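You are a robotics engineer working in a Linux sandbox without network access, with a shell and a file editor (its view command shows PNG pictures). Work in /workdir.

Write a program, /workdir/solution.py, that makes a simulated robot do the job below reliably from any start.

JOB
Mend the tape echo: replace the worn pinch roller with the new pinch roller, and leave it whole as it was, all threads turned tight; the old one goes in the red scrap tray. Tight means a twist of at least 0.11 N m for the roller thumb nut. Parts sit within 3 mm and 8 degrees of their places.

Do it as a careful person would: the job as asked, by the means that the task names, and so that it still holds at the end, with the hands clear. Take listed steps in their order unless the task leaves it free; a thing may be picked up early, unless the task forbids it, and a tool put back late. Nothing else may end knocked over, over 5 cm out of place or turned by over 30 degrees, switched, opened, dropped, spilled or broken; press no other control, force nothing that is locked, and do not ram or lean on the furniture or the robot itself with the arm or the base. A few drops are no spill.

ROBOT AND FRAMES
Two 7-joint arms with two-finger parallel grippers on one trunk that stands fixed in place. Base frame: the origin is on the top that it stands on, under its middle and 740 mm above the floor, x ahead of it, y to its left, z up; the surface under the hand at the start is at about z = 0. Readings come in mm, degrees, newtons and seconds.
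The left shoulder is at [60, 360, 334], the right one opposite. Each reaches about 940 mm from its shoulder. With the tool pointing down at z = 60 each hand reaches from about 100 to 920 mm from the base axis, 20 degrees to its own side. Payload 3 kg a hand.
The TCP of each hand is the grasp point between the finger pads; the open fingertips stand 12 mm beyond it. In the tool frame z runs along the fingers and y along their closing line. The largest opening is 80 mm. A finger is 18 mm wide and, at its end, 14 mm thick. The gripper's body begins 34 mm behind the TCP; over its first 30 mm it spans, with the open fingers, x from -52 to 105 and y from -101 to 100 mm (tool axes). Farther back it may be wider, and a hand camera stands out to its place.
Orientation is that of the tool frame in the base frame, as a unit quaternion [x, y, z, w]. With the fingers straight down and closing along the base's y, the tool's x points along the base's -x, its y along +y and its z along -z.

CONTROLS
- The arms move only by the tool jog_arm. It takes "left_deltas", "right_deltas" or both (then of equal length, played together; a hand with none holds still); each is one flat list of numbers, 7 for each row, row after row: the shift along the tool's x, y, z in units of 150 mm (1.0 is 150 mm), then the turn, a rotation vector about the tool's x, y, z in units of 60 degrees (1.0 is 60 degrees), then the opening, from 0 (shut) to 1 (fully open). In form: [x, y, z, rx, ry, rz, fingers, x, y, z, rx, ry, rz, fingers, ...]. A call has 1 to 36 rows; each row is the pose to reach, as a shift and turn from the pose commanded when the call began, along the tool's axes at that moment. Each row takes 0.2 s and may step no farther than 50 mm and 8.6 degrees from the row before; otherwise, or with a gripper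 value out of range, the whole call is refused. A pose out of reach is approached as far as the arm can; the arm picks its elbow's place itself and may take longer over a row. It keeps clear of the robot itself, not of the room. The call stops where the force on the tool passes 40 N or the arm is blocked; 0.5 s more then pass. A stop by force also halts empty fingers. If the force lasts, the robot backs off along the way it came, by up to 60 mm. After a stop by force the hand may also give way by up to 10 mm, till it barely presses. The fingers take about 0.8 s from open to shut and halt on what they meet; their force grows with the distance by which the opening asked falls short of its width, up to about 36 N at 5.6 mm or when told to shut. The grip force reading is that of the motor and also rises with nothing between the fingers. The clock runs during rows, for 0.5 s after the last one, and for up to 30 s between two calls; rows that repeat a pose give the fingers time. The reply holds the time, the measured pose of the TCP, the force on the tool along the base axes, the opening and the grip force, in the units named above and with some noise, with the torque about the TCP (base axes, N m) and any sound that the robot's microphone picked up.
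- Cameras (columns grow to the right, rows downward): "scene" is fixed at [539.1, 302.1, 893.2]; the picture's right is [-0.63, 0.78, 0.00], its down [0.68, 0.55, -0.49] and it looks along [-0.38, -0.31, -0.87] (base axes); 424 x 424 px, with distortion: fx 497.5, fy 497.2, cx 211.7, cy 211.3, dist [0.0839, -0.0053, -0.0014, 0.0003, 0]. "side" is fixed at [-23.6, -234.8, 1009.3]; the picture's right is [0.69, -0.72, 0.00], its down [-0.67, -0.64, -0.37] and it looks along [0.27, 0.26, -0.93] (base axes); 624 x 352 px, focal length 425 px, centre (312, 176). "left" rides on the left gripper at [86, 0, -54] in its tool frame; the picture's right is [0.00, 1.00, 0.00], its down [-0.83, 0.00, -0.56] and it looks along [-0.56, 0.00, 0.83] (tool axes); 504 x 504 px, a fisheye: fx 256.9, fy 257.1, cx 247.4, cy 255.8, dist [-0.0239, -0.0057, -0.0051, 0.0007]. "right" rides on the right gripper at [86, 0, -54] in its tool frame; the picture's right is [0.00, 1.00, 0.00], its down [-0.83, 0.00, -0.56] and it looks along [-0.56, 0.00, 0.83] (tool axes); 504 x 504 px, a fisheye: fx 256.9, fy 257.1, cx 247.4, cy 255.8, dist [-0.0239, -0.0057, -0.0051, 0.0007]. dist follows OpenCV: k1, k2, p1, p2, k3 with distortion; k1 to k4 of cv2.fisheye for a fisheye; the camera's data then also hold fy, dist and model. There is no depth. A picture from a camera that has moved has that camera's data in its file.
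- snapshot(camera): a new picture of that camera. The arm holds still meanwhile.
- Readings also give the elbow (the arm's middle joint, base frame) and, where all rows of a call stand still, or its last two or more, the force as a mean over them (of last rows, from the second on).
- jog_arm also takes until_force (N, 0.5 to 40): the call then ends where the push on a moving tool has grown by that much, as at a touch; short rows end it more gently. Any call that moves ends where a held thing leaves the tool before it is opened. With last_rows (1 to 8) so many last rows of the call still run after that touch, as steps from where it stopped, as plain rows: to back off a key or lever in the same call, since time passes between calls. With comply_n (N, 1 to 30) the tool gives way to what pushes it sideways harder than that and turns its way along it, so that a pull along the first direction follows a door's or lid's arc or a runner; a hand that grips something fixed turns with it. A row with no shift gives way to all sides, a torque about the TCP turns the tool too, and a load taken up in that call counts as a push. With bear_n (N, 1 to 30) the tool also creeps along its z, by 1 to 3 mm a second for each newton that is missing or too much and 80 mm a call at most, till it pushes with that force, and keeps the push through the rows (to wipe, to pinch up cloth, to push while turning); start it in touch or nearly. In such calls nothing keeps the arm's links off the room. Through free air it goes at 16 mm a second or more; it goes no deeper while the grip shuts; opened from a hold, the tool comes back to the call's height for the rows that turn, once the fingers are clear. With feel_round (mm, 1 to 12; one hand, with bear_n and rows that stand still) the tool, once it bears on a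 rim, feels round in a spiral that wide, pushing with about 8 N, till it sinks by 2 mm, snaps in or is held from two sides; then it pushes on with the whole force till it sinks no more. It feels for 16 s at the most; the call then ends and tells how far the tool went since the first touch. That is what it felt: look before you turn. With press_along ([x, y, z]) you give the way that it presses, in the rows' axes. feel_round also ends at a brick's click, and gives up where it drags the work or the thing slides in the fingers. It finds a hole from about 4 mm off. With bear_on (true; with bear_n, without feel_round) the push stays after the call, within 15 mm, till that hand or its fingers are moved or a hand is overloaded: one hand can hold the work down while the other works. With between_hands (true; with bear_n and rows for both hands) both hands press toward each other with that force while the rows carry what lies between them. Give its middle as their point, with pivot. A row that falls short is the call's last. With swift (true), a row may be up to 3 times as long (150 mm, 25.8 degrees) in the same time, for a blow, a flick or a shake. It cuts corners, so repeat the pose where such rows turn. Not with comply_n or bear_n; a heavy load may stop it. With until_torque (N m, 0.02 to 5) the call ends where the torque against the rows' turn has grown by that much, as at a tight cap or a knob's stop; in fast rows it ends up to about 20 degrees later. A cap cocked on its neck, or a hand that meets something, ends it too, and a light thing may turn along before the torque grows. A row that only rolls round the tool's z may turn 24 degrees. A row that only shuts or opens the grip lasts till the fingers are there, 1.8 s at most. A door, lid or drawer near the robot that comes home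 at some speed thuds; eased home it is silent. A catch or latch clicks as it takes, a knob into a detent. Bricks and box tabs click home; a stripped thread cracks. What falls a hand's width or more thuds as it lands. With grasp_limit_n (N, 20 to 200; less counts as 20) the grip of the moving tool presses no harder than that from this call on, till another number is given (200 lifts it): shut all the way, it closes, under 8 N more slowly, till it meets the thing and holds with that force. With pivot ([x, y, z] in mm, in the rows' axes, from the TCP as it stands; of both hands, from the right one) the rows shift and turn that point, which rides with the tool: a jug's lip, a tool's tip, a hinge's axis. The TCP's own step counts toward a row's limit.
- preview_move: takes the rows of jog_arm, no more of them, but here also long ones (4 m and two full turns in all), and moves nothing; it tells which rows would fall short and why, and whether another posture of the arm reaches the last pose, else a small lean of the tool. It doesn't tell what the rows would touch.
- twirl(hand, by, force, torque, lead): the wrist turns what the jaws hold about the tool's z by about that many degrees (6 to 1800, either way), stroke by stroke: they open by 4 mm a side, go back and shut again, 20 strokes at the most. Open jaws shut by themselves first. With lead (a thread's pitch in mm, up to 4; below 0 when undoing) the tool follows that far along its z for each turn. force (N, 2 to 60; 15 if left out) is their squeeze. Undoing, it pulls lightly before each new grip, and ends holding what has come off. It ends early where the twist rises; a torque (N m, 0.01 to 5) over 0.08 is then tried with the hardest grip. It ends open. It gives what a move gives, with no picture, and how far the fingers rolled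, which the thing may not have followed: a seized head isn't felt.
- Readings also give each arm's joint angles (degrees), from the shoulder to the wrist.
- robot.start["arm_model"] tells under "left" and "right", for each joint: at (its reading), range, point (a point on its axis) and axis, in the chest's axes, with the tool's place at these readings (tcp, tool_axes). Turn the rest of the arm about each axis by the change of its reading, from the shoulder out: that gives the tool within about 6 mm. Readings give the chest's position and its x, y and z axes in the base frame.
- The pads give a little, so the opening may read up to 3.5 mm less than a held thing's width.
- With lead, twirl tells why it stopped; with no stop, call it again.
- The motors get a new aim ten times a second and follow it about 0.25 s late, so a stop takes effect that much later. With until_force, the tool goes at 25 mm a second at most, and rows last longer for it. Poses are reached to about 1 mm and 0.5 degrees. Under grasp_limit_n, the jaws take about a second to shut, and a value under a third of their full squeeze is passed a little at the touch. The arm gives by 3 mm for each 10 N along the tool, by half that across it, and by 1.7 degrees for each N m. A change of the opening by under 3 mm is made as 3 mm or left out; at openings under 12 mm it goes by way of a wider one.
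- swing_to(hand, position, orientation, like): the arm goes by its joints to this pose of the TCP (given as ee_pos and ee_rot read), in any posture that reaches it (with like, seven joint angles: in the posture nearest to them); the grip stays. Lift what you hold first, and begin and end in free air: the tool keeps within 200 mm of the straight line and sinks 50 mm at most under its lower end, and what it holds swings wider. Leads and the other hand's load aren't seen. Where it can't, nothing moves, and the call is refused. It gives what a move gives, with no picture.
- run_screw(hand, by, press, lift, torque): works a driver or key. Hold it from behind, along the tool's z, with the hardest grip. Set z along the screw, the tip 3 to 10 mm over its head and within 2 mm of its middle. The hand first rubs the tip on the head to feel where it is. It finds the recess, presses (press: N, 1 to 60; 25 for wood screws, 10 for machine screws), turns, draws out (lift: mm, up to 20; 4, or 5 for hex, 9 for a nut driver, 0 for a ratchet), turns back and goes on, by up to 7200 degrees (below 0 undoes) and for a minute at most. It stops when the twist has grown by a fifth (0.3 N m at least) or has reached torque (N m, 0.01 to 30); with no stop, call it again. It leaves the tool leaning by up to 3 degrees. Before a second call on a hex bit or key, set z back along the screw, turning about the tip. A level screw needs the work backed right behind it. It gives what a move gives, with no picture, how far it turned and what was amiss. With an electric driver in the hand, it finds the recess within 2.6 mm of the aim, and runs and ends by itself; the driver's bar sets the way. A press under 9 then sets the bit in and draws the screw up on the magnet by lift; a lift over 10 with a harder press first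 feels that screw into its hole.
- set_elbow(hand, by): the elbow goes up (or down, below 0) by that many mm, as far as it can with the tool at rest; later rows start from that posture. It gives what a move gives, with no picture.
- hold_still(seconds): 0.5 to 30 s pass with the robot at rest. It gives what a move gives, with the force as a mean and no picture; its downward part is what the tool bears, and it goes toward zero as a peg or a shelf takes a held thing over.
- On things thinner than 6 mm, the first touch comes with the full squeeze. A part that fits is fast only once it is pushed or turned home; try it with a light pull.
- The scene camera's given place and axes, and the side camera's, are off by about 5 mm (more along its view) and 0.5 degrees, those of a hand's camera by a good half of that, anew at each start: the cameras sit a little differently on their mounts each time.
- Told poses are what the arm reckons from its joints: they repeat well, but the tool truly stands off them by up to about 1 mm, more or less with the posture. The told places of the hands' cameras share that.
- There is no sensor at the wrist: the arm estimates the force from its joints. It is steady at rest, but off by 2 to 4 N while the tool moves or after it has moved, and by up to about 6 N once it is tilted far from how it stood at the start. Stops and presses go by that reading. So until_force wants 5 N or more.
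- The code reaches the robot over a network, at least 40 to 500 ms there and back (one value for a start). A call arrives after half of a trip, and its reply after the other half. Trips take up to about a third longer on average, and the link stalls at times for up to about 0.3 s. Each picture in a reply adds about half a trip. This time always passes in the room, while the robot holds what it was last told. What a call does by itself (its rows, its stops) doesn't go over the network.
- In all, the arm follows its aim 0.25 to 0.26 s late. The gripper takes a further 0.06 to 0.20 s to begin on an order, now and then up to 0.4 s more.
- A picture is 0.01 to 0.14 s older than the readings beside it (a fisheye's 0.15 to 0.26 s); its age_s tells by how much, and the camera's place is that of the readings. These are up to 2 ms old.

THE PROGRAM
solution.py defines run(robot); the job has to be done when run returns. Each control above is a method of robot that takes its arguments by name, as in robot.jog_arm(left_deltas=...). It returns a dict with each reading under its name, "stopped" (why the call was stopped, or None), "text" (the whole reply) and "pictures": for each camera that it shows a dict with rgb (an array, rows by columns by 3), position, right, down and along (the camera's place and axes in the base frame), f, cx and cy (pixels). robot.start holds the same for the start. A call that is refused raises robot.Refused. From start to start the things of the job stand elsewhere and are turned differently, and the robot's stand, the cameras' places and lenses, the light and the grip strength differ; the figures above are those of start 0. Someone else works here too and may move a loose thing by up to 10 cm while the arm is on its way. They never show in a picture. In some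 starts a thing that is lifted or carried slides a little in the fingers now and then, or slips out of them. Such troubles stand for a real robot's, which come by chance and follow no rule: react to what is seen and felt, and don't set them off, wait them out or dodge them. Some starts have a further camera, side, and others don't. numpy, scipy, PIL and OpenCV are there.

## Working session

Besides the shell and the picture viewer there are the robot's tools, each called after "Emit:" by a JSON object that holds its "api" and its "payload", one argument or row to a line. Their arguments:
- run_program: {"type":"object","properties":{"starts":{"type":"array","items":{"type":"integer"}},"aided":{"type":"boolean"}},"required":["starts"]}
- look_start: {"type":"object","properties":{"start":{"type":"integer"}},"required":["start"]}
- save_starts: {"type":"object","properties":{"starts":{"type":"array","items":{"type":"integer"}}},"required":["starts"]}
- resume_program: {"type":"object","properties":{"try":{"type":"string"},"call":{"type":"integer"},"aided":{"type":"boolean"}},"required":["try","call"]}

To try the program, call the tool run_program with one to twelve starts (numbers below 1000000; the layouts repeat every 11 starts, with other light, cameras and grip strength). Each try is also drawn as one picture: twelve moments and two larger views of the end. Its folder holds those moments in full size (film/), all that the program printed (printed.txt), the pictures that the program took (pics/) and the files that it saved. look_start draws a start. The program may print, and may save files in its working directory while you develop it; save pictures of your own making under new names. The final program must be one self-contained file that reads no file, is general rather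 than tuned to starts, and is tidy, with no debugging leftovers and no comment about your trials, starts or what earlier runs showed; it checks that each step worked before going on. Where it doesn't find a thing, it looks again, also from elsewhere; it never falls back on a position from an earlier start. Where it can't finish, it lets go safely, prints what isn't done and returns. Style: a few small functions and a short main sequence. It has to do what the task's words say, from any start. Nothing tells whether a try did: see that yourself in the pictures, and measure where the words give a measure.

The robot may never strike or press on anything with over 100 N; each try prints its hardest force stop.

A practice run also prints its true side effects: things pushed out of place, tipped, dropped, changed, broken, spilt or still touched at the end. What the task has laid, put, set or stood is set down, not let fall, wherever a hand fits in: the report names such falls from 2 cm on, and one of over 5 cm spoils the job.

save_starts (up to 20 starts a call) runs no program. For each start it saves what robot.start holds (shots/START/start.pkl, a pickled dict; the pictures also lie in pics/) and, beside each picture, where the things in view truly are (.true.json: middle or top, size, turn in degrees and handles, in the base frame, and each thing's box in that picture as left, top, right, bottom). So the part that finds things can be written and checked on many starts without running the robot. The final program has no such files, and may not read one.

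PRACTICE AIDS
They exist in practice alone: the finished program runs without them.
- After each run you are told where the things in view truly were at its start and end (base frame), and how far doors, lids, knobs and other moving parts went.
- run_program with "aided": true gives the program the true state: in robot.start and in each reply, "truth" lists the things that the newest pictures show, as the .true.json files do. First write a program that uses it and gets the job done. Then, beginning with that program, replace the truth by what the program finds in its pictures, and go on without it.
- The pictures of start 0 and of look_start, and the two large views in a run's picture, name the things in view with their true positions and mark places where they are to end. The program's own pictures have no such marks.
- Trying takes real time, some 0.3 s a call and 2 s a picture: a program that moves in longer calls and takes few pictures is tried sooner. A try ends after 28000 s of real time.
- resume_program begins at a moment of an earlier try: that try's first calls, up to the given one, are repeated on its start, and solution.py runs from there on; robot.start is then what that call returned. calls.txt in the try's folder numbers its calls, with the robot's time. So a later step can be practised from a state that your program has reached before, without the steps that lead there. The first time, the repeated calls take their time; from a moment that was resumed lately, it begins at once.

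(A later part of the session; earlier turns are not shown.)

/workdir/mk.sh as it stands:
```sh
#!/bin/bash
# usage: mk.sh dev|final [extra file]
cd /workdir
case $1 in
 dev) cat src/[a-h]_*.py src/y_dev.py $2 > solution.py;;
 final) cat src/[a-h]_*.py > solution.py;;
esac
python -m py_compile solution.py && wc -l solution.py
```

Emit:
{"api": "run_program", "payload": {
  "starts": [153,154,155,156,157,158,159,160,161,162,163,164]
}}

```text
start 153: the program ran to its end; ended at 1914 s after 475 calls; force stops 1, the hardest at 40 N; side effects: none; picture: runs/037_start153/film.png
truly, at the start (base frame, mm): tape echo middle [285.0, -98.0, 55.0], turned -68.0 degrees; new pinch roller middle [224.0, -381.0, 8.0], turned 20.0 degrees; green roller hood middle [294.0, -165.0, 101.0], turned -68.0 degrees; red scrap tray inside top [199.0, 195.0, 4.0], turned -103.0 degrees; tape echo leaflet middle [563.0, -184.0, 133.0], turned -88.0 degrees; enamel mug middle [350.0, -600.0, 40.0], turned -102.0 degrees; duct tape middle [520.0, -530.0, 24.0], turned -105.0 degrees; pen pot middle [510.0, 320.0, 49.0], turned -71.0 degrees
truly, at the end (base frame, mm): tape echo middle [285.0, -98.0, 55.0], turned -68.0 degrees; new pinch roller middle [224.0, -381.0, 8.0], turned 20.0 degrees; white roller washer middle [336.0, -65.0, 76.0], turned -73.0 degrees; roller thumb nut middle [360.0, -120.0, 78.0], turned -78.0 degrees; green roller hood middle [355.0, -310.0, 38.0], turned -67.0 degrees; worn pinch roller middle [285.0, -62.0, 70.0], turned -88.0 degrees; red scrap tray inside top [199.0, 195.0, 4.0], turned -103.0 degrees
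Stopped: no hand can move the worn roller. Not done: worn roller into the tray, new roller on, washer on, thumb nut on and tight, hood on.

start 154: the program ran to its end; ended at 777 s after 218 calls; force stops 0; side effects: none; picture: runs/037_start154/film.png
truly, at the start (base frame, mm): tape echo middle [210.0, -76.0, 55.0], turned -102.0 degrees; new pinch roller middle [260.0, -285.0, 8.0], turned 143.0 degrees; green roller hood middle [181.0, -136.0, 101.0], turned -102.0 degrees; red scrap tray inside top [310.0, 207.0, 4.0], turned -76.0 degrees; enamel mug middle [350.0, -550.0, 40.0], turned -102.0 degrees; tape echo leaflet middle [529.0, 24.0, 133.0], turned -91.0 degrees; duct tape middle [520.0, -480.0, 24.0], turned -105.0 degrees
truly, at the end (base frame, mm): tape echo middle [210.0, -76.0, 55.0], turned -103.0 degrees; new pinch roller middle [174.0, -134.0, 84.0], turned 163.0 degrees; green roller hood middle [180.0, -136.0, 101.0], turned -103.0 degrees; worn pinch roller middle [314.0, 208.0, 12.0], turned -102.0 degrees; red scrap tray inside top [311.0, 208.0, 4.0], turned -76.0 degrees

start 155: the program ran to its end; ended at 510 s after 251 calls; force stops 0; side effects: none; picture: runs/037_start155/film.png
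truly, at the start (base frame, mm): tape echo middle [246.0, 23.0, 55.0], turned -74.0 degrees; new pinch roller middle [204.0, -281.0, 8.0], turned 53.0 degrees; green roller hood middle [248.0, -44.0, 101.0], turned -74.0 degrees; red scrap tray inside top [274.0, 339.0, 4.0], turned -101.0 degrees; tape echo leaflet middle [560.0, 70.0, 133.0], turned -89.0 degrees; pen pot middle [510.0, 470.0, 49.0], turned -71.0 degrees; duct tape middle [520.0, -380.0, 24.0], turned -105.0 degrees
truly, at the end (base frame, mm): tape echo middle [246.0, 23.0, 55.0], turned -74.0 degrees; new pinch roller middle [178.0, -353.0, 8.0], turned 60.0 degrees; white roller washer middle [302.0, 48.0, 76.0], turned -38.0 degrees; roller thumb nut middle [318.0, -10.0, 78.0], turned -78.0 degrees; green roller hood middle [325.0, -189.0, 38.0], turned -74.0 degrees; worn pinch roller middle [274.0, 340.0, 12.0], turned -75.0 degrees; red scrap tray inside top [274.0, 340.0, 4.0], turned -102.0 degrees
Stopped: no hand can move the new roller. Not done: new roller on, washer on, thumb nut on and tight, hood on.

start 156: the program ran to its end; ended at 848 s after 254 calls; force stops 0; side effects: none; picture: runs/037_start156/film.png
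truly, at the start (base frame, mm): tape echo middle [271.0, 105.0, 55.0], turned -84.0 degrees; new pinch roller middle [116.0, 8.0, 8.0], turned -71.0 degrees; green roller hood middle [262.0, 39.0, 101.0], turned -84.0 degrees; red scrap tray inside top [246.0, 380.0, 4.0], turned -91.0 degrees; tape echo leaflet middle [513.0, 77.0, 133.0], turned -89.0 degrees; pen pot middle [510.0, 520.0, 49.0], turned -71.0 degrees; insulating tape middle [330.0, 600.0, 10.0], turned -76.0 degrees; red scrap tray middle [246.0, 380.0, 18.0], turned -91.0 degrees
truly, at the end (base frame, mm): tape echo middle [271.0, 105.0, 55.0], turned -84.0 degrees; new pinch roller middle [256.0, 38.0, 84.0], turned -87.0 degrees; green roller hood middle [262.0, 39.0, 101.0], turned -84.0 degrees; worn pinch roller middle [246.0, 384.0, 12.0], turned -68.0 degrees; red scrap tray inside top [246.0, 381.0, 4.0], turned -91.0 degrees

start 157: the program ran to its end; ended at 826 s after 237 calls; force stops 0; side effects: none; picture: runs/037_start157/film.png
truly, at the start (base frame, mm): tape echo middle [288.0, -97.0, 55.0], turned -119.0 degrees; new pinch roller middle [431.0, -325.0, 8.0], turned -70.0 degrees; green roller hood middle [243.0, -147.0, 101.0], turned -119.0 degrees; red scrap tray inside top [278.0, 183.0, 4.0], turned -74.0 degrees; tape echo leaflet middle [599.0, -102.0, 133.0], turned -96.0 degrees; pen pot middle [560.0, 320.0, 49.0], turned -71.0 degrees; enamel mug middle [400.0, -600.0, 40.0], turned -102.0 degrees; duct tape middle [570.0, -530.0, 24.0], turned -105.0 degrees
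truly, at the end (base frame, mm): tape echo middle [288.0, -97.0, 55.0], turned -119.0 degrees; new pinch roller middle [237.0, -143.0, 84.0], turned -70.0 degrees; green roller hood middle [243.0, -146.0, 101.0], turned -119.0 degrees; worn pinch roller middle [279.0, 184.0, 12.0], turned -120.0 degrees; red scrap tray inside top [279.0, 184.0, 4.0], turned -74.0 degrees

start 158: the program ran to its end; ended at 754 s after 225 calls; force stops 0; side effects: none; picture: runs/037_start158/film.png
truly, at the start (base frame, mm): tape echo middle [270.0, 69.0, 55.0], turned -75.0 degrees; new pinch roller middle [172.0, -266.0, 8.0], turned -114.0 degrees; green roller hood middle [272.0, 2.0, 101.0], turned -75.0 degrees; red scrap tray inside top [254.0, 391.0, 4.0], turned -103.0 degrees; tape echo leaflet middle [590.0, 159.0, 133.0], turned -85.0 degrees; duct tape middle [570.0, -330.0, 24.0], turned -105.0 degrees; pen pot middle [560.0, 520.0, 49.0], turned -71.0 degrees; red scrap tray middle [254.0, 391.0, 18.0], turned -103.0 degrees
truly, at the end (base frame, mm): tape echo middle [270.0, 69.0, 55.0], turned -75.0 degrees; new pinch roller middle [265.0, 0.0, 84.0], turned -115.0 degrees; white roller washer middle [265.0, 1.0, 96.0], turned -41.0 degrees; roller thumb nut middle [266.0, 0.0, 107.0], turned 106.0 degrees; green roller hood middle [272.0, 2.0, 101.0], turned -75.0 degrees; worn pinch roller middle [254.0, 392.0, 12.0], turned -75.0 degrees; red scrap tray inside top [255.0, 392.0, 4.0], turned -103.0 degrees

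start 159: the program ran to its end; ended at 994 s after 300 calls; force stops 0; side effects: none; picture: runs/037_start159/film.png
truly, at the start (base frame, mm): tape echo middle [223.0, -35.0, 55.0], turned -92.0 degrees; new pinch roller middle [294.0, -244.0, 8.0], turned -51.0 degrees; green roller hood middle [204.0, -100.0, 101.0], turned -92.0 degrees; red scrap tray inside top [247.0, 264.0, 4.0], turned -108.0 degrees; tape echo leaflet middle [483.0, -48.0, 133.0], turned -94.0 degrees; duct tape middle [570.0, -430.0, 24.0], turned -105.0 degrees; enamel mug middle [400.0, -500.0, 40.0], turned -102.0 degrees; pen pot middle [560.0, 420.0, 49.0], turned -71.0 degrees
truly, at the end (base frame, mm): tape echo middle [222.0, -35.0, 55.0], turned -92.0 degrees; new pinch roller middle [198.0, -99.0, 84.0], turned -27.0 degrees; green roller hood middle [204.0, -100.0, 101.0], turned -92.0 degrees; worn pinch roller middle [249.0, 266.0, 12.0], turned -86.0 degrees; red scrap tray inside top [247.0, 265.0, 4.0], turned -108.0 degrees

start 160: the program ran to its end; ended at 780 s after 218 calls; force stops 2, the hardest at 65 N; side effects: none; picture: runs/037_start160/film.png
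truly, at the start (base frame, mm): tape echo middle [214.0, 14.0, 55.0], turned -100.0 degrees; new pinch roller middle [250.0, -244.0, 8.0], turned -177.0 degrees; green roller hood middle [187.0, -48.0, 101.0], turned -100.0 degrees; red scrap tray inside top [211.0, 255.0, 4.0], turned -102.0 degrees; tape echo leaflet middle [509.0, -64.0, 133.0], turned -104.0 degrees; duct tape middle [570.0, -430.0, 24.0], turned -105.0 degrees; pen pot middle [560.0, 420.0, 49.0], turned -71.0 degrees
truly, at the end (base frame, mm): tape echo middle [213.0, 14.0, 55.0], turned -100.0 degrees; new pinch roller middle [179.0, -45.0, 84.0], turned -169.0 degrees; green roller hood middle [185.0, -47.0, 101.0], turned -100.0 degrees; worn pinch roller middle [211.0, 256.0, 12.0], turned -99.0 degrees; red scrap tray inside top [211.0, 256.0, 4.0], turned -102.0 degrees

start 161: the program ran to its end; ended at 736 s after 222 calls; force stops 0; side effects: none; picture: runs/037_start161/film.png
truly, at the start (base frame, mm): tape echo middle [294.0, -243.0, 55.0], turned -85.0 degrees; new pinch roller middle [206.0, -556.0, 8.0], turned 21.0 degrees; green roller hood middle [283.0, -310.0, 101.0], turned -85.0 degrees; red scrap tray inside top [187.0, -2.0, 4.0], turned -63.0 degrees; enamel mug middle [400.0, -700.0, 40.0], turned -102.0 degrees; tape echo leaflet middle [596.0, -281.0, 133.0], turned -90.0 degrees; pen pot middle [560.0, 220.0, 49.0], turned -71.0 degrees; duct tape middle [570.0, -630.0, 24.0], turned -105.0 degrees
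truly, at the end (base frame, mm): tape echo middle [294.0, -243.0, 55.0], turned -85.0 degrees; new pinch roller middle [277.0, -310.0, 84.0], turned 32.0 degrees; green roller hood middle [283.0, -309.0, 101.0], turned -85.0 degrees; worn pinch roller middle [188.0, -3.0, 12.0], turned -89.0 degrees; red scrap tray inside top [187.0, -2.0, 4.0], turned -63.0 degrees

start 162: the program ran to its end; ended at 697 s after 206 calls; force stops 1, the hardest at 40 N; side effects: none; picture: runs/037_start162/film.png
truly, at the start (base frame, mm): tape echo middle [265.0, 26.0, 55.0], turned -107.0 degrees; new pinch roller middle [380.0, -255.0, 8.0], turned -75.0 degrees; green roller hood middle [231.0, -31.0, 101.0], turned -107.0 degrees; red scrap tray inside top [246.0, 323.0, 4.0], turned -127.0 degrees; pen pot middle [560.0, 470.0, 49.0], turned -71.0 degrees; tape echo leaflet middle [561.0, 6.0, 133.0], turned -98.0 degrees; duct tape middle [570.0, -380.0, 24.0], turned -105.0 degrees; enamel mug middle [400.0, -450.0, 40.0], turned -102.0 degrees
truly, at the end (base frame, mm): tape echo middle [264.0, 26.0, 55.0], turned -107.0 degrees; new pinch roller middle [224.0, -29.0, 84.0], turned -73.0 degrees; green roller hood middle [230.0, -31.0, 102.0], turned -107.0 degrees; worn pinch roller middle [245.0, 325.0, 12.0], turned -98.0 degrees; red scrap tray inside top [247.0, 323.0, 4.0], turned -127.0 degrees

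start 163: the program ran to its end; ended at 787 s after 216 calls; force stops 0; side effects: none; picture: runs/037_start163/film.png
truly, at the start (base frame, mm): tape echo middle [284.0, -148.0, 55.0], turned -82.0 degrees; new pinch roller middle [121.0, -70.0, 8.0], turned 126.0 degrees; green roller hood middle [277.0, -215.0, 101.0], turned -82.0 degrees; red scrap tray inside top [93.0, 150.0, 4.0], turned -92.0 degrees; tape echo leaflet middle [542.0, -30.0, 133.0], turned -87.0 degrees; enamel mug middle [350.0, -550.0, 40.0], turned -102.0 degrees; duct tape middle [520.0, -480.0, 24.0], turned -105.0 degrees
truly, at the end (base frame, mm): tape echo middle [284.0, -148.0, 55.0], turned -82.0 degrees; new pinch roller middle [271.0, -216.0, 84.0], turned 126.0 degrees; green roller hood middle [277.0, -215.0, 101.0], turned -82.0 degrees; worn pinch roller middle [93.0, 152.0, 12.0], turned -75.0 degrees; red scrap tray inside top [93.0, 151.0, 4.0], turned -92.0 degrees

start 164: the program ran to its end; ended at 790 s after 274 calls; force stops 0; side effects: none; picture: runs/037_start164/film.png
truly, at the start (base frame, mm): tape echo middle [285.0, -98.0, 55.0], turned -68.0 degrees; new pinch roller middle [224.0, -381.0, 8.0], turned 20.0 degrees; green roller hood middle [294.0, -165.0, 101.0], turned -68.0 degrees; red scrap tray inside top [199.0, 195.0, 4.0], turned -103.0 degrees; tape echo leaflet middle [563.0, -184.0, 133.0], turned -88.0 degrees; enamel mug middle [350.0, -600.0, 40.0], turned -102.0 degrees; duct tape middle [520.0, -530.0, 24.0], turned -105.0 degrees; pen pot middle [510.0, 320.0, 49.0], turned -71.0 degrees
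truly, at the end (base frame, mm): tape echo middle [285.0, -98.0, 55.0], turned -68.0 degrees; green roller hood middle [294.0, -165.0, 101.0], turned -68.0 degrees; worn pinch roller middle [199.0, 198.0, 12.0], turned -68.0 degrees; red scrap tray inside top [199.0, 195.0, 4.0], turned -103.0 degrees
```

```bash
cd /workdir && ls runs/037_start153 runs/037_start153/pics | head -30; cut -c1-200 runs/037_start153/calls.txt | sed -n 1,5p; for s in 153 160 162; do echo == $s; grep -n -i "limit\|force" runs/037_start$s/calls.txt | grep -v until_force | head; done
```

```text
runs/037_start153:
calls.txt
film
film.png
pics
printed.txt
solution.py

runs/037_start153/pics:
000_left.json
000_left.png
000_right.json
000_right.png
000_scene.json
000_scene.png
000_side.json
000_side.png
003_left.json
003_left.png
007_right.json
007_right.png
008_left.json
008_left.png
009_right.json
009_right.png
012_left.json
012_left.png
014_left.json
014_left.png
019_right.json
1 0.9 s jog_arm
2 3.6 s swing_to
3 3.8 s snapshot
4 5.1 s jog_arm
5 6.9 s swing_to
== 153
== 160
== 162
```

View /workdir/runs/037_start153/film.png

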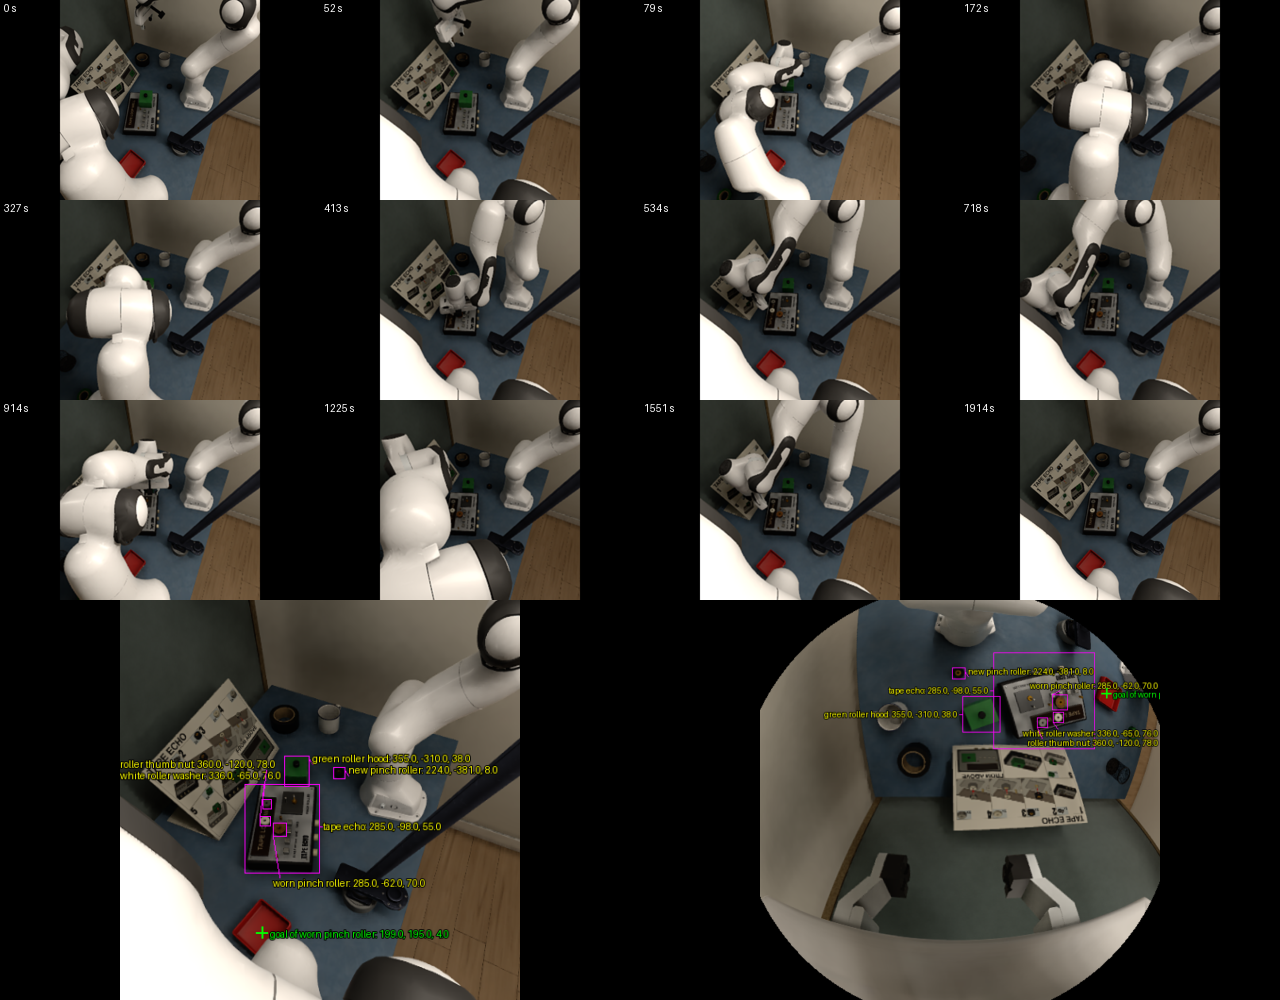

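```bash
cd /workdir && ./mk.sh dev
```

```text
1001 solution.py
```

Emit:
{"api": "run_program", "payload": {
  "starts": [153,155,160,162],
  "aided": true
}}

```text
start 153: the program ran to its end; ended at 890 s after 315 calls; force stops 0; side effects: none; picture: runs/038_start153/film.png
truly, at the start (base frame, mm): tape echo middle [285.0, -98.0, 55.0], turned -68.0 degrees; new pinch roller middle [224.0, -381.0, 8.0], turned 20.0 degrees; green roller hood middle [294.0, -165.0, 101.0], turned -68.0 degrees; red scrap tray inside top [199.0, 195.0, 4.0], turned -103.0 degrees; tape echo leaflet middle [563.0, -184.0, 133.0], turned -88.0 degrees; enamel mug middle [350.0, -600.0, 40.0], turned -102.0 degrees; duct tape middle [520.0, -530.0, 24.0], turned -105.0 degrees; pen pot middle [510.0, 320.0, 49.0], turned -71.0 degrees
truly, at the end (base frame, mm): tape echo middle [285.0, -98.0, 55.0], turned -68.0 degrees; green roller hood middle [294.0, -165.0, 101.0], turned -68.0 degrees; worn pinch roller middle [199.0, 196.0, 12.0], turned -67.0 degrees; red scrap tray inside top [199.0, 195.0, 4.0], turned -103.0 degrees

start 155: the program ran to its end; ended at 817 s after 226 calls; force stops 0; side effects: none; picture: runs/038_start155/film.png
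truly, at the start (base frame, mm): tape echo middle [246.0, 23.0, 55.0], turned -74.0 degrees; new pinch roller middle [204.0, -281.0, 8.0], turned 53.0 degrees; green roller hood middle [248.0, -44.0, 101.0], turned -74.0 degrees; red scrap tray inside top [274.0, 339.0, 4.0], turned -101.0 degrees; tape echo leaflet middle [560.0, 70.0, 133.0], turned -89.0 degrees; pen pot middle [510.0, 470.0, 49.0], turned -71.0 degrees; duct tape middle [520.0, -380.0, 24.0], turned -105.0 degrees
truly, at the end (base frame, mm): tape echo middle [246.0, 23.0, 55.0], turned -74.0 degrees; new pinch roller middle [242.0, -45.0, 84.0], turned 44.0 degrees; green roller hood middle [248.0, -44.0, 101.0], turned -75.0 degrees; worn pinch roller middle [277.0, 343.0, 12.0], turned -74.0 degrees; red scrap tray inside top [274.0, 340.0, 4.0], turned -101.0 degrees

start 160: the program ran to its end; ended at 773 s after 222 calls; force stops 0; side effects: none; picture: runs/038_start160/film.png
truly, at the start (base frame, mm): tape echo middle [214.0, 14.0, 55.0], turned -100.0 degrees; new pinch roller middle [250.0, -244.0, 8.0], turned -177.0 degrees; green roller hood middle [187.0, -48.0, 101.0], turned -100.0 degrees; red scrap tray inside top [211.0, 255.0, 4.0], turned -102.0 degrees; tape echo leaflet middle [509.0, -64.0, 133.0], turned -104.0 degrees; duct tape middle [570.0, -430.0, 24.0], turned -105.0 degrees; pen pot middle [560.0, 420.0, 49.0], turned -71.0 degrees
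truly, at the end (base frame, mm): tape echo middle [213.0, 14.0, 55.0], turned -100.0 degrees; new pinch roller middle [180.0, -46.0, 84.0], turned -170.0 degrees; green roller hood middle [185.0, -47.0, 101.0], turned -100.0 degrees; worn pinch roller middle [212.0, 256.0, 12.0], turned -100.0 degrees; red scrap tray inside top [211.0, 256.0, 4.0], turned -102.0 degrees

start 162: the program ran to its end; ended at 684 s after 201 calls; force stops 0; side effects: none; picture: runs/038_start162/film.png
truly, at the start (base frame, mm): tape echo middle [265.0, 26.0, 55.0], turned -107.0 degrees; new pinch roller middle [380.0, -255.0, 8.0], turned -75.0 degrees; green roller hood middle [231.0, -31.0, 101.0], turned -107.0 degrees; red scrap tray inside top [246.0, 323.0, 4.0], turned -127.0 degrees; pen pot middle [560.0, 470.0, 49.0], turned -71.0 degrees; tape echo leaflet middle [561.0, 6.0, 133.0], turned -98.0 degrees; duct tape middle [570.0, -380.0, 24.0], turned -105.0 degrees; enamel mug middle [400.0, -450.0, 40.0], turned -102.0 degrees
truly, at the end (base frame, mm): tape echo middle [264.0, 27.0, 55.0], turned -108.0 degrees; new pinch roller middle [223.0, -27.0, 84.0], turned -76.0 degrees; green roller hood middle [229.0, -30.0, 102.0], turned -108.0 degrees; worn pinch roller middle [245.0, 325.0, 12.0], turned -103.0 degrees; red scrap tray inside top [246.0, 323.0, 4.0], turned -127.0 degrees
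```

```bash
cd /workdir; grep -E "T hood|snap_on" runs/038_start162/log.txt | tail -12 | cut -c1-260; echo; grep -E "T hood" runs/038_start162/log.txt | head -2;  for f in runs/03*_start*/log.txt; do echo $f $(grep "T hood" $f | head -1 | cut -c13-) '->' $(grep "T hood" $f | tail -1 | cut -c13-); done
```

```text
190 t664 put>snap_on>set_down>lower jog_a l {'left_deltas': 22, 'until_force': 6} [231.3 -29.9 138.6] y164.4 p-0.1 op 21.1 g 41.3 F [0.4, -1.0, 3.9] q [  -4    3   69  152   -5   27 -126]  stopped in row 22 (left hand): the force on the tool changed by as much
      T hood [230.0, -30.0, 102.0] yaw -107.0 tilt 1 [63.0, 141.0]
191 t665 put>snap_on>set_down>lower jog_a l {'left_deltas': 8, 'until_force': 6} [231.2 -29.9 138.6] y164.4 p-0.1 op 21.1 g 41.2 F [0.8, -0.9, 3.7] q [  -4    3   69  152   -5   27 -126]  stopped in row 3 (left hand): the force on the tool changed by as much a
192 t667 deliver>put>snap_on>press jog_a l {'left_deltas': 8, 'bear_n': 15, 'comply_n': 3} [231.2 -30.8 137.9] y164.3 p0.1 op 21.1 g 41.1 F [1.0, 0.5, 15.3] q [  -3    4   69  151   -8   28 -124]  
      T hood [230.0, -31.0, 102.0] yaw -107.0 tilt 0 [63.0, 140.0]
193 t670 deliver>put>snap_on>press jog_a l {'left_deltas': 10, 'bear_n': 2, 'comply_n': 3} [231.  -30.3 138.4] y164.3 p0.0 op 21.1 g 41.2 F [1.7, -1.7, 0.9] q [  -4    3   69  151   -6   28 -125]  
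      T hood [230.0, -30.0, 102.0] yaw -107.0 tilt 0 [63.0, 141.0]
194 t672 deliver>put>snap_on>press jog_a l {'left_deltas': 8, 'bear_n': 30, 'comply_n': 3} [231.2 -31.3 136.8] y164.3 p0.1 op 21.1 g 40.8 F [0.4, 0.9, 28.0] q [  -4    4   69  151   -8   28 -123] {'heard': 'snap'} 
      T hood [230.0, -31.0, 101.0] yaw -107.0 tilt 0 [62.0, 139.0]
195 t675 deliver>put>snap_on>press jog_a l {'left_deltas': 10, 'bear_n': 2, 'comply_n': 3} [229.2 -28.8 139.5] y164.3 p0.4 op 21.1 g 41.2 F [0.7, -0.8, 0.7] q [  -6    2   72  152   -4   28 -126] {'heard': 'pop'} 
      T hood [228.0, -29.0, 103.0] yaw -108.0 tilt 0 [64.0, 142.0]
      T hood [229.0, -30.0, 102.0] yaw -108.0 tilt 0 [63.0, 140.0]

      T hood [231.0, -31.0, 101.0] yaw -107.0 tilt 0 [62.0, 139.0]
      T hood [231.0, -32.0, 167.0] yaw -107.0 tilt 0 [129.0, 206.0]
runs/030_start121/log.txt [181.0, -136.0, 101.0] yaw -102.0 tilt 0 [62.0, 139.0] -> [181.0, -136.0, 101.0] yaw -102.0 tilt 0 [62.0, 139.0]
runs/030_start122/log.txt [248.0, -44.0, 101.0] yaw -74.0 tilt 0 [62.0, 139.0] -> [248.0, -44.0, 101.0] yaw -75.0 tilt 0 [62.0, 139.0]
runs/030_start124/log.txt [243.0, -146.0, 101.0] yaw -119.0 tilt 0 [62.0, 139.0] -> [242.0, -146.0, 101.0] yaw -119.0 tilt 0 [62.0, 139.0]
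runs/030_start129/log.txt [231.0, -31.0, 101.0] yaw -107.0 tilt 0 [62.0, 139.0] -> [230.0, -31.0, 101.0] yaw -107.0 tilt 0 [62.0, 139.0]
runs/030_start131/log.txt [294.0, -165.0, 101.0] yaw -68.0 tilt 0 [62.0, 139.0] -> [294.0, -165.0, 101.0] yaw -69.0 tilt 0 [62.0, 139.0]
runs/030_start133/log.txt [248.0, -44.0, 101.0] yaw -74.0 tilt 0 [62.0, 139.0] -> [248.0, -44.0, 101.0] yaw -75.0 tilt 0 [62.0, 139.0]
runs/030_start134/log.txt [262.0, 39.0, 101.0] yaw -84.0 tilt 0 [62.0, 139.0] -> [280.0, -115.0, 38.0] yaw -84.0 tilt 0 [0.0, 77.0]
runs/030_start136/log.txt [272.0, 2.0, 101.0] yaw -75.0 tilt 0 [62.0, 139.0] -> [272.0, 2.0, 101.0] yaw -75.0 tilt 0 [62.0, 139.0]
runs/030_start137/log.txt [204.0, -100.0, 101.0] yaw -92.0 tilt 0 [62.0, 139.0] -> [204.0, -100.0, 101.0] yaw -92.0 tilt 0 [62.0, 139.0]
runs/030_start138/log.txt [187.0, -48.0, 101.0] yaw -100.0 tilt 0 [62.0, 139.0] -> [187.0, -48.0, 101.0] yaw -100.0 tilt 0 [62.0, 139.0]
runs/030_start139/log.txt [283.0, -310.0, 101.0] yaw -85.0 tilt 0 [62.0, 139.0] -> [283.0, -309.0, 101.0] yaw -86.0 tilt 0 [62.0, 139.0]
runs/030_start140/log.txt [231.0, -31.0, 101.0] yaw -107.0 tilt 0 [62.0, 139.0] -> [230.0, -31.0, 101.0] yaw -107.0 tilt 0 [62.0, 139.0]
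runs/031_start134/log.txt [280.0, -115.0, 38.0] yaw -84.0 tilt 0 [0.0, 77.0] -> [262.0, 39.0, 101.0] yaw -84.0 tilt 0 [62.0, 139.0]
runs/033_start142/log.txt [356.0, -309.0, 38.0] yaw -68.0 tilt 0 [0.0, 77.0] -> [356.0, -309.0, 38.0] yaw -68.0 tilt 0 [0.0, 77.0]
runs/034_start142/log.txt [356.0, -309.0, 38.0] yaw -68.0 tilt 0 [0.0, 77.0] -> [356.0, -309.0, 38.0] yaw -68.0 tilt 0 [0.0, 77.0]
runs/035_start141/log.txt [325.0, -370.0, 38.0] yaw -81.0 tilt 0 [0.0, 77.0] -> [325.0, -370.0, 38.0] yaw -81.0 tilt 0 [0.0, 77.0]
runs/036_start141/log.txt [325.0, -370.0, 38.0] yaw -81.0 tilt 0 [0.0, 77.0] -> [325.0, -370.0, 38.0] yaw -81.0 tilt 0 [0.0, 77.0]
runs/038_start153/log.txt [294.0, -165.0, 101.0] yaw -68.0 tilt 0 [62.0, 139.0] -> [294.0, -165.0, 101.0] yaw -68.0 tilt 0 [62.0, 139.0]
runs/038_start155/log.txt [248.0, -44.0, 101.0] yaw -74.0 tilt 0 [62.0, 139.0] -> [248.0, -44.0, 101.0] yaw -75.0 tilt 0 [62.0, 139.0]
runs/038_start160/log.txt [187.0, -48.0, 101.0] yaw -100.0 tilt 0 [62.0, 139.0] -> [185.0, -47.0, 101.0] yaw -100.0 tilt 0 [62.0, 139.0]
runs/038_start162/log.txt [231.0, -31.0, 101.0] yaw -107.0 tilt 0 [62.0, 139.0] -> [229.0, -30.0, 102.0] yaw -108.0 tilt 0 [63.0, 140.0]
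```

```bash
cd /workdir && cat runs/037_start155/calls.txt | sed -n 100,251p | awk '{printf "%s:%s:%s ", $1,$2,$4} END {print ""}'; echo; cat runs/037_start153/calls.txt | sed -n 80,475p | awk '{printf "%s:%s:%s ", $1,$2,substr($4,1,4)} END {print ""}'; cat runs/037_start153/pics/007_right.json
```

```text
100:394.1:jog_arm 101:397.3:swing_to 102:397.6:preview_move 103:398.7:jog_arm 104:403.9:jog_arm 105:409.0:jog_arm 106:410.4:jog_arm 107:415.6:jog_arm 108:420.2:jog_arm 109:420.4:snapshot 110:421.0:preview_move 111:423.2:jog_arm 112:428.1:jog_arm 113:428.4:snapshot 114:428.8:preview_move 115:429.1:preview_move 116:429.3:preview_move 117:430.9:jog_arm 118:434.9:swing_to 119:435.2:preview_move 120:436.2:jog_arm 121:441.3:jog_arm 122:442.4:jog_arm 123:442.7:snapshot 124:443.2:preview_move 125:444.1:jog_arm 126:446.5:jog_arm 127:446.7:snapshot 128:473.8:jog_arm 129:476.0:swing_to 130:476.3:preview_move 131:476.5:preview_move 132:477.0:preview_move 133:477.2:preview_move 134:477.5:preview_move 135:477.8:preview_move 136:478.2:preview_move 137:478.5:preview_move 138:478.8:preview_move 139:479.0:preview_move 140:479.2:preview_move 141:479.5:preview_move 142:479.8:preview_move 143:480.1:preview_move 144:480.4:preview_move 145:480.7:preview_move 146:480.9:preview_move 147:481.2:preview_move 148:481.5:preview_move 149:481.8:preview_move 150:482.1:preview_move 151:482.4:preview_move 152:482.7:preview_move 153:482.9:preview_move 154:483.2:preview_move 155:483.5:preview_move 156:483.8:preview_move 157:484.0:preview_move 158:484.4:preview_move 159:484.6:preview_move 160:485.0:preview_move 161:485.2:preview_move 162:485.6:preview_move 163:485.8:preview_move 164:486.1:preview_move 165:486.4:preview_move 166:486.7:preview_move 167:487.0:preview_move 168:487.3:preview_move 169:487.6:preview_move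 170:487.9:preview_move 171:488.1:preview_move 172:488.4:preview_move 173:488.6:preview_move 174:488.9:preview_move 175:489.2:preview_move 176:489.5:preview_move 177:489.8:preview_move 178:490.1:preview_move 179:490.4:preview_move 180:490.6:preview_move 181:490.9:preview_move 182:491.2:preview_move 183:491.5:preview_move 184:491.8:preview_move 185:492.1:preview_move 186:492.4:preview_move 187:492.6:preview_move 188:492.9:preview_move 189:493.2:preview_move 190:493.5:preview_move 191:493.8:preview_move 192:494.0:preview_move 193:494.3:preview_move 194:494.6:preview_move 195:494.9:preview_move 196:495.2:preview_move 197:495.4:preview_move 198:495.7:preview_move 199:496.0:preview_move 200:496.3:preview_move 201:496.5:preview_move 202:496.9:preview_move 203:497.1:preview_move 204:497.4:preview_move 205:497.7:preview_move 206:497.9:preview_move 207:498.2:preview_move 208:498.5:preview_move 209:498.8:preview_move 210:499.1:preview_move 211:499.3:preview_move 212:499.6:preview_move 213:499.9:preview_move 214:500.1:preview_move 215:500.4:preview_move 216:500.7:preview_move 217:501.0:preview_move 218:501.2:preview_move 219:501.5:preview_move 220:501.8:preview_move 221:502.1:preview_move 222:502.3:preview_move 223:502.6:preview_move 224:502.8:preview_move 225:503.1:preview_move 226:503.4:preview_move 227:503.7:preview_move 228:504.0:preview_move 229:504.3:preview_move 230:504.6:preview_move 231:504.9:preview_move 232:505.1:preview_move 233:505.4:preview_move 234:505.7:preview_move 235:506.0:preview_move 236:506.3:preview_move 237:506.5:preview_move 238:506.8:preview_move 239:507.0:preview_move 240:507.3:preview_move 241:507.6:preview_move 242:507.9:preview_move 243:508.2:preview_move 244:508.5:preview_move 245:508.7:preview_move 246:509.0:preview_move 247:509.2:preview_move 248:509.5:preview_move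 249:509.8:preview_move 250:510.1:preview_move 251:510.4:preview_move 

80:340.8:jog_ 81:341.0:snap 82:342.5:jog_ 83:345.8:jog_ 84:346.9:jog_ 85:348.5:jog_ 86:350.7:jog_ 87:351.8:jog_ 88:353.4:jog_ 89:354.4:set_ 90:354.6:prev 91:355.6:jog_ 92:358.5:jog_ 93:358.8:snap 94:359.2:prev 95:360.1:jog_ 96:362.3:jog_ 97:362.5:snap 98:362.9:prev 99:363.9:jog_ 100:365.8:jog_ 101:366.0:snap 102:391.8:jog_ 103:394.6:swin 104:394.9:prev 105:396.4:jog_ 106:401.5:jog_ 107:404.0:jog_ 108:408.0:jog_ 109:408.2:snap 110:409.4:jog_ 111:411.9:jog_ 112:413.3:jog_ 113:414.4:jog_ 114:416.0:jog_ 115:417.0:set_ 116:417.2:prev 117:418.4:jog_ 118:421.4:jog_ 119:421.6:snap 120:422.0:prev 121:423.0:jog_ 122:425.1:jog_ 123:425.4:snap 124:425.7:prev 125:426.7:jog_ 126:428.6:jog_ 127:428.8:snap 128:452.4:prev 129:453.4:jog_ 130:455.9:jog_ 131:459.9:jog_ 132:460.1:snap 133:461.3:jog_ 134:463.7:jog_ 135:465.1:jog_ 136:466.2:jog_ 137:467.7:jog_ 138:468.8:set_ 139:469.0:prev 140:470.2:jog_ 141:472.8:jog_ 142:473.1:snap 143:473.5:prev 144:474.4:jog_ 145:476.7:jog_ 146:477.0:snap 147:477.4:prev 148:478.3:jog_ 149:480.2:jog_ 150:480.5:snap 151:507.3:prev 152:508.2:jog_ 153:511.8:jog_ 154:515.9:jog_ 155:516.2:snap 156:517.5:jog_ 157:519.7:jog_ 158:521.2:jog_ 159:522.3:jog_ 160:523.8:jog_ 161:524.9:set_ 162:525.1:prev 163:526.2:jog_ 164:529.6:jog_ 165:529.8:snap 166:530.2:prev 167:531.2:jog_ 168:533.5:jog_ 169:533.8:snap 170:534.1:prev 171:535.1:jog_ 172:537.0:jog_ 173:537.2:snap 174:562.9:prev 175:563.9:jog_ 176:566.4:jog_ 177:570.4:jog_ 178:570.6:snap 179:571.8:jog_ 180:574.2:jog_ 181:575.6:jog_ 182:576.7:jog_ 183:578.4:jog_ 184:579.4:set_ 185:579.7:prev 186:580.8:jog_ 187:583.0:jog_ 188:583.2:snap 189:583.6:prev 190:584.5:jog_ 191:586.9:jog_ 192:587.1:snap 193:587.5:prev 194:588.5:jog_ 195:590.4:jog_ 196:590.6:snap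 197:616.2:prev 198:617.1:jog_ 199:620.9:jog_ 200:624.8:jog_ 201:625.0:snap 202:626.3:jog_ 203:628.6:jog_ 204:630.0:jog_ 205:631.2:jog_ 206:632.8:jog_ 207:633.8:set_ 208:634.0:prev 209:635.2:jog_ 210:639.1:jog_ 211:639.3:snap 212:639.7:prev 213:640.6:jog_ 214:642.8:jog_ 215:643.0:snap 216:643.4:prev 217:644.3:jog_ 218:646.2:jog_ 219:646.5:snap 220:669.8:prev 221:670.8:jog_ 222:673.3:jog_ 223:677.3:jog_ 224:677.5:snap 225:678.8:jog_ 226:681.1:jog_ 227:682.3:jog_ 228:683.4:jog_ 229:684.9:jog_ 230:686.0:set_ 231:686.2:prev 232:687.3:jog_ 233:689.6:jog_ 234:689.8:snap 235:690.2:prev 236:691.1:jog_ 237:693.3:jog_ 238:693.5:snap 239:693.9:prev 240:694.9:jog_ 241:696.8:jog_ 242:697.0:snap 243:718.3:prev 244:719.3:jog_ 245:722.2:jog_ 246:722.4:snap 247:752.8:prev 248:753.7:jog_ 249:758.2:jog_ 250:762.2:jog_ 251:762.4:snap 252:763.7:jog_ 253:766.2:jog_ 254:767.5:jog_ 255:768.7:jog_ 256:770.2:jog_ 257:771.3:set_ 258:771.5:prev 259:772.7:jog_ 260:777.2:jog_ 261:777.4:snap 262:777.8:prev 263:778.8:jog_ 264:781.0:jog_ 265:781.2:snap 266:781.6:prev 267:782.5:jog_ 268:784.5:jog_ 269:784.7:snap 270:806.6:prev 271:807.5:jog_ 272:810.5:jog_ 273:810.7:snap 274:838.7:jog_ 275:840.7:swin 276:841.0:prev 277:842.0:jog_ 278:847.1:jog_ 279:850.0:jog_ 280:850.2:snap 281:880.6:prev 282:881.5:jog_ 283:883.9:jog_ 284:884.1:snap 285:914.4:prev 286:915.4:jog_ 287:917.9:jog_ 288:921.9:jog_ 289:922.1:snap 290:923.3:jog_ 291:925.9:jog_ 292:927.3:jog_ 293:928.4:jog_ 294:929.9:jog_ 295:931.0:set_ 296:931.2:prev 297:932.3:jog_ 298:935.0:jog_ 299:935.2:snap 300:935.6:prev 301:936.6:jog_ 302:938.9:jog_ 303:939.1:snap 304:939.5:prev 305:940.5:jog_ 306:942.4:jog_ 307:942.6:snap 308:962.7:prev 309:963.7:jog_ 310:966.7:jog_ 311:966.9:snap 312:993.2:jog_ 313:995.3:swin 314:995.6:prev 315:996.6:jog_ 316:1001.7:jog_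 317:1004.0:jog_ 318:1004.2:snap 319:1034.6:prev 320:1035.5:jog_ 321:1037.9:jog_ 322:1038.1:snap 323:1068.4:prev 324:1069.4:jog_ 325:1071.3:jog_ 326:1071.5:snap 327:1101.8:prev 328:1102.8:jog_ 329:1105.7:jog_ 330:1105.9:snap 331:1136.2:prev 332:1137.2:jog_ 333:1139.1:jog_ 334:1143.1:jog_ 335:1143.3:snap 336:1144.6:jog_ 337:1146.9:jog_ 338:1148.0:jog_ 339:1149.5:jog_ 340:1150.6:set_ 341:1150.8:prev 342:1152.0:jog_ 343:1154.1:jog_ 344:1154.3:snap 345:1154.8:prev 346:1155.7:jog_ 347:1157.8:jog_ 348:1158.1:snap 349:1158.5:prev 350:1159.4:jog_ 351:1161.3:jog_ 352:1161.5:snap 353:1183.0:prev 354:1183.9:jog_ 355:1186.8:jog_ 356:1187.1:snap 357:1216.2:jog_ 358:1218.2:swin 359:1218.5:prev 360:1219.4:jog_ 361:1224.6:jog_ 362:1227.4:jog_ 363:1227.7:snap 364:1258.0:prev 365:1258.9:jog_ 366:1261.1:jog_ 367:1261.3:snap 368:1291.6:prev 369:1292.6:jog_ 370:1294.5:jog_ 371:1294.7:snap 372:1325.0:prev 373:1326.0:jog_ 374:1328.9:jog_ 375:1329.2:snap 376:1362.9:jog_ 377:1363.2:snap 378:1393.5:prev 379:1394.5:jog_ 380:1399.6:jog_ 381:1400.8:jog_ 382:1404.7:jog_ 383:1404.9:snap 384:1406.2:jog_ 385:1408.7:jog_ 386:1410.2:jog_ 387:1411.3:jog_ 388:1412.9:jog_ 389:1414.0:set_ 390:1414.2:prev 391:1415.4:jog_ 392:1418.7:jog_ 393:1419.0:snap 394:1419.3:prev 395:1420.3:jog_ 396:1422.5:jog_ 397:1422.7:snap 398:1423.1:prev 399:1424.0:jog_ 400:1426.0:jog_ 401:1426.2:snap 402:1445.5:prev 403:1446.5:jog_ 404:1449.4:jog_ 405:1449.7:snap 406:1475.1:jog_ 407:1477.7:swin 408:1478.0:prev 409:1479.0:jog_ 410:1484.1:jog_ 411:1486.4:jog_ 412:1486.7:snap 413:1517.0:prev 414:1518.0:jog_ 415:1520.3:jog_ 416:1520.5:snap 417:1550.9:prev 418:1551.8:jog_ 419:1553.8:jog_ 420:1554.0:snap 421:1584.3:prev 422:1585.3:jog_ 423:1588.3:jog_ 424:1588.6:snap 425:1620.7:jog_ 426:1622.7:swin 427:1625.1:jog_ 428:1625.4:snap 429:1655.7:prev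 430:1656.7:jog_ 431:1661.8:jog_ 432:1663.0:jog_ 433:1666.7:jog_ 434:1667.0:snap 435:1667.5:prev 436:1668.9:jog_ 437:1672.4:jog_ 438:1672.6:snap 439:1673.0:prev 440:1674.0:jog_ 441:1676.3:jog_ 442:1676.5:snap 443:1676.9:prev 444:1677.8:jog_ 445:1679.8:jog_ 446:1680.0:snap 447:1701.2:prev 448:1702.1:jog_ 449:1705.2:jog_ 450:1705.4:snap 451:1729.8:jog_ 452:1732.8:swin 453:1733.0:prev 454:1733.9:jog_ 455:1739.2:jog_ 456:1741.7:jog_ 457:1742.0:snap 458:1772.3:prev 459:1773.2:jog_ 460:1775.6:jog_ 461:1775.8:snap 462:1806.1:prev 463:1807.1:jog_ 464:1809.0:jog_ 465:1809.3:snap 466:1839.6:prev 467:1840.5:jog_ 468:1843.5:jog_ 469:1843.7:snap 470:1875.8:jog_ 471:1878.3:swin 472:1881.4:jog_ 473:1881.6:snap 474:1912.7:jog_ 475:1914.4:swin 
{"position": [253.5, -388.8, 673.5], "right": [-0.0006, 1.0, -0.0007], "down": [0.828, 0.0009, 0.5606], "along": [0.5606, -0.0003, -0.8281], "f": 256.9, "cx": 247.4, "cy": 255.8, "fy": 257.1, "dist": [-0.0239, -0.0057, -0.0051, 0.0007], "model": "fisheye", "age_s": 0.201}
```

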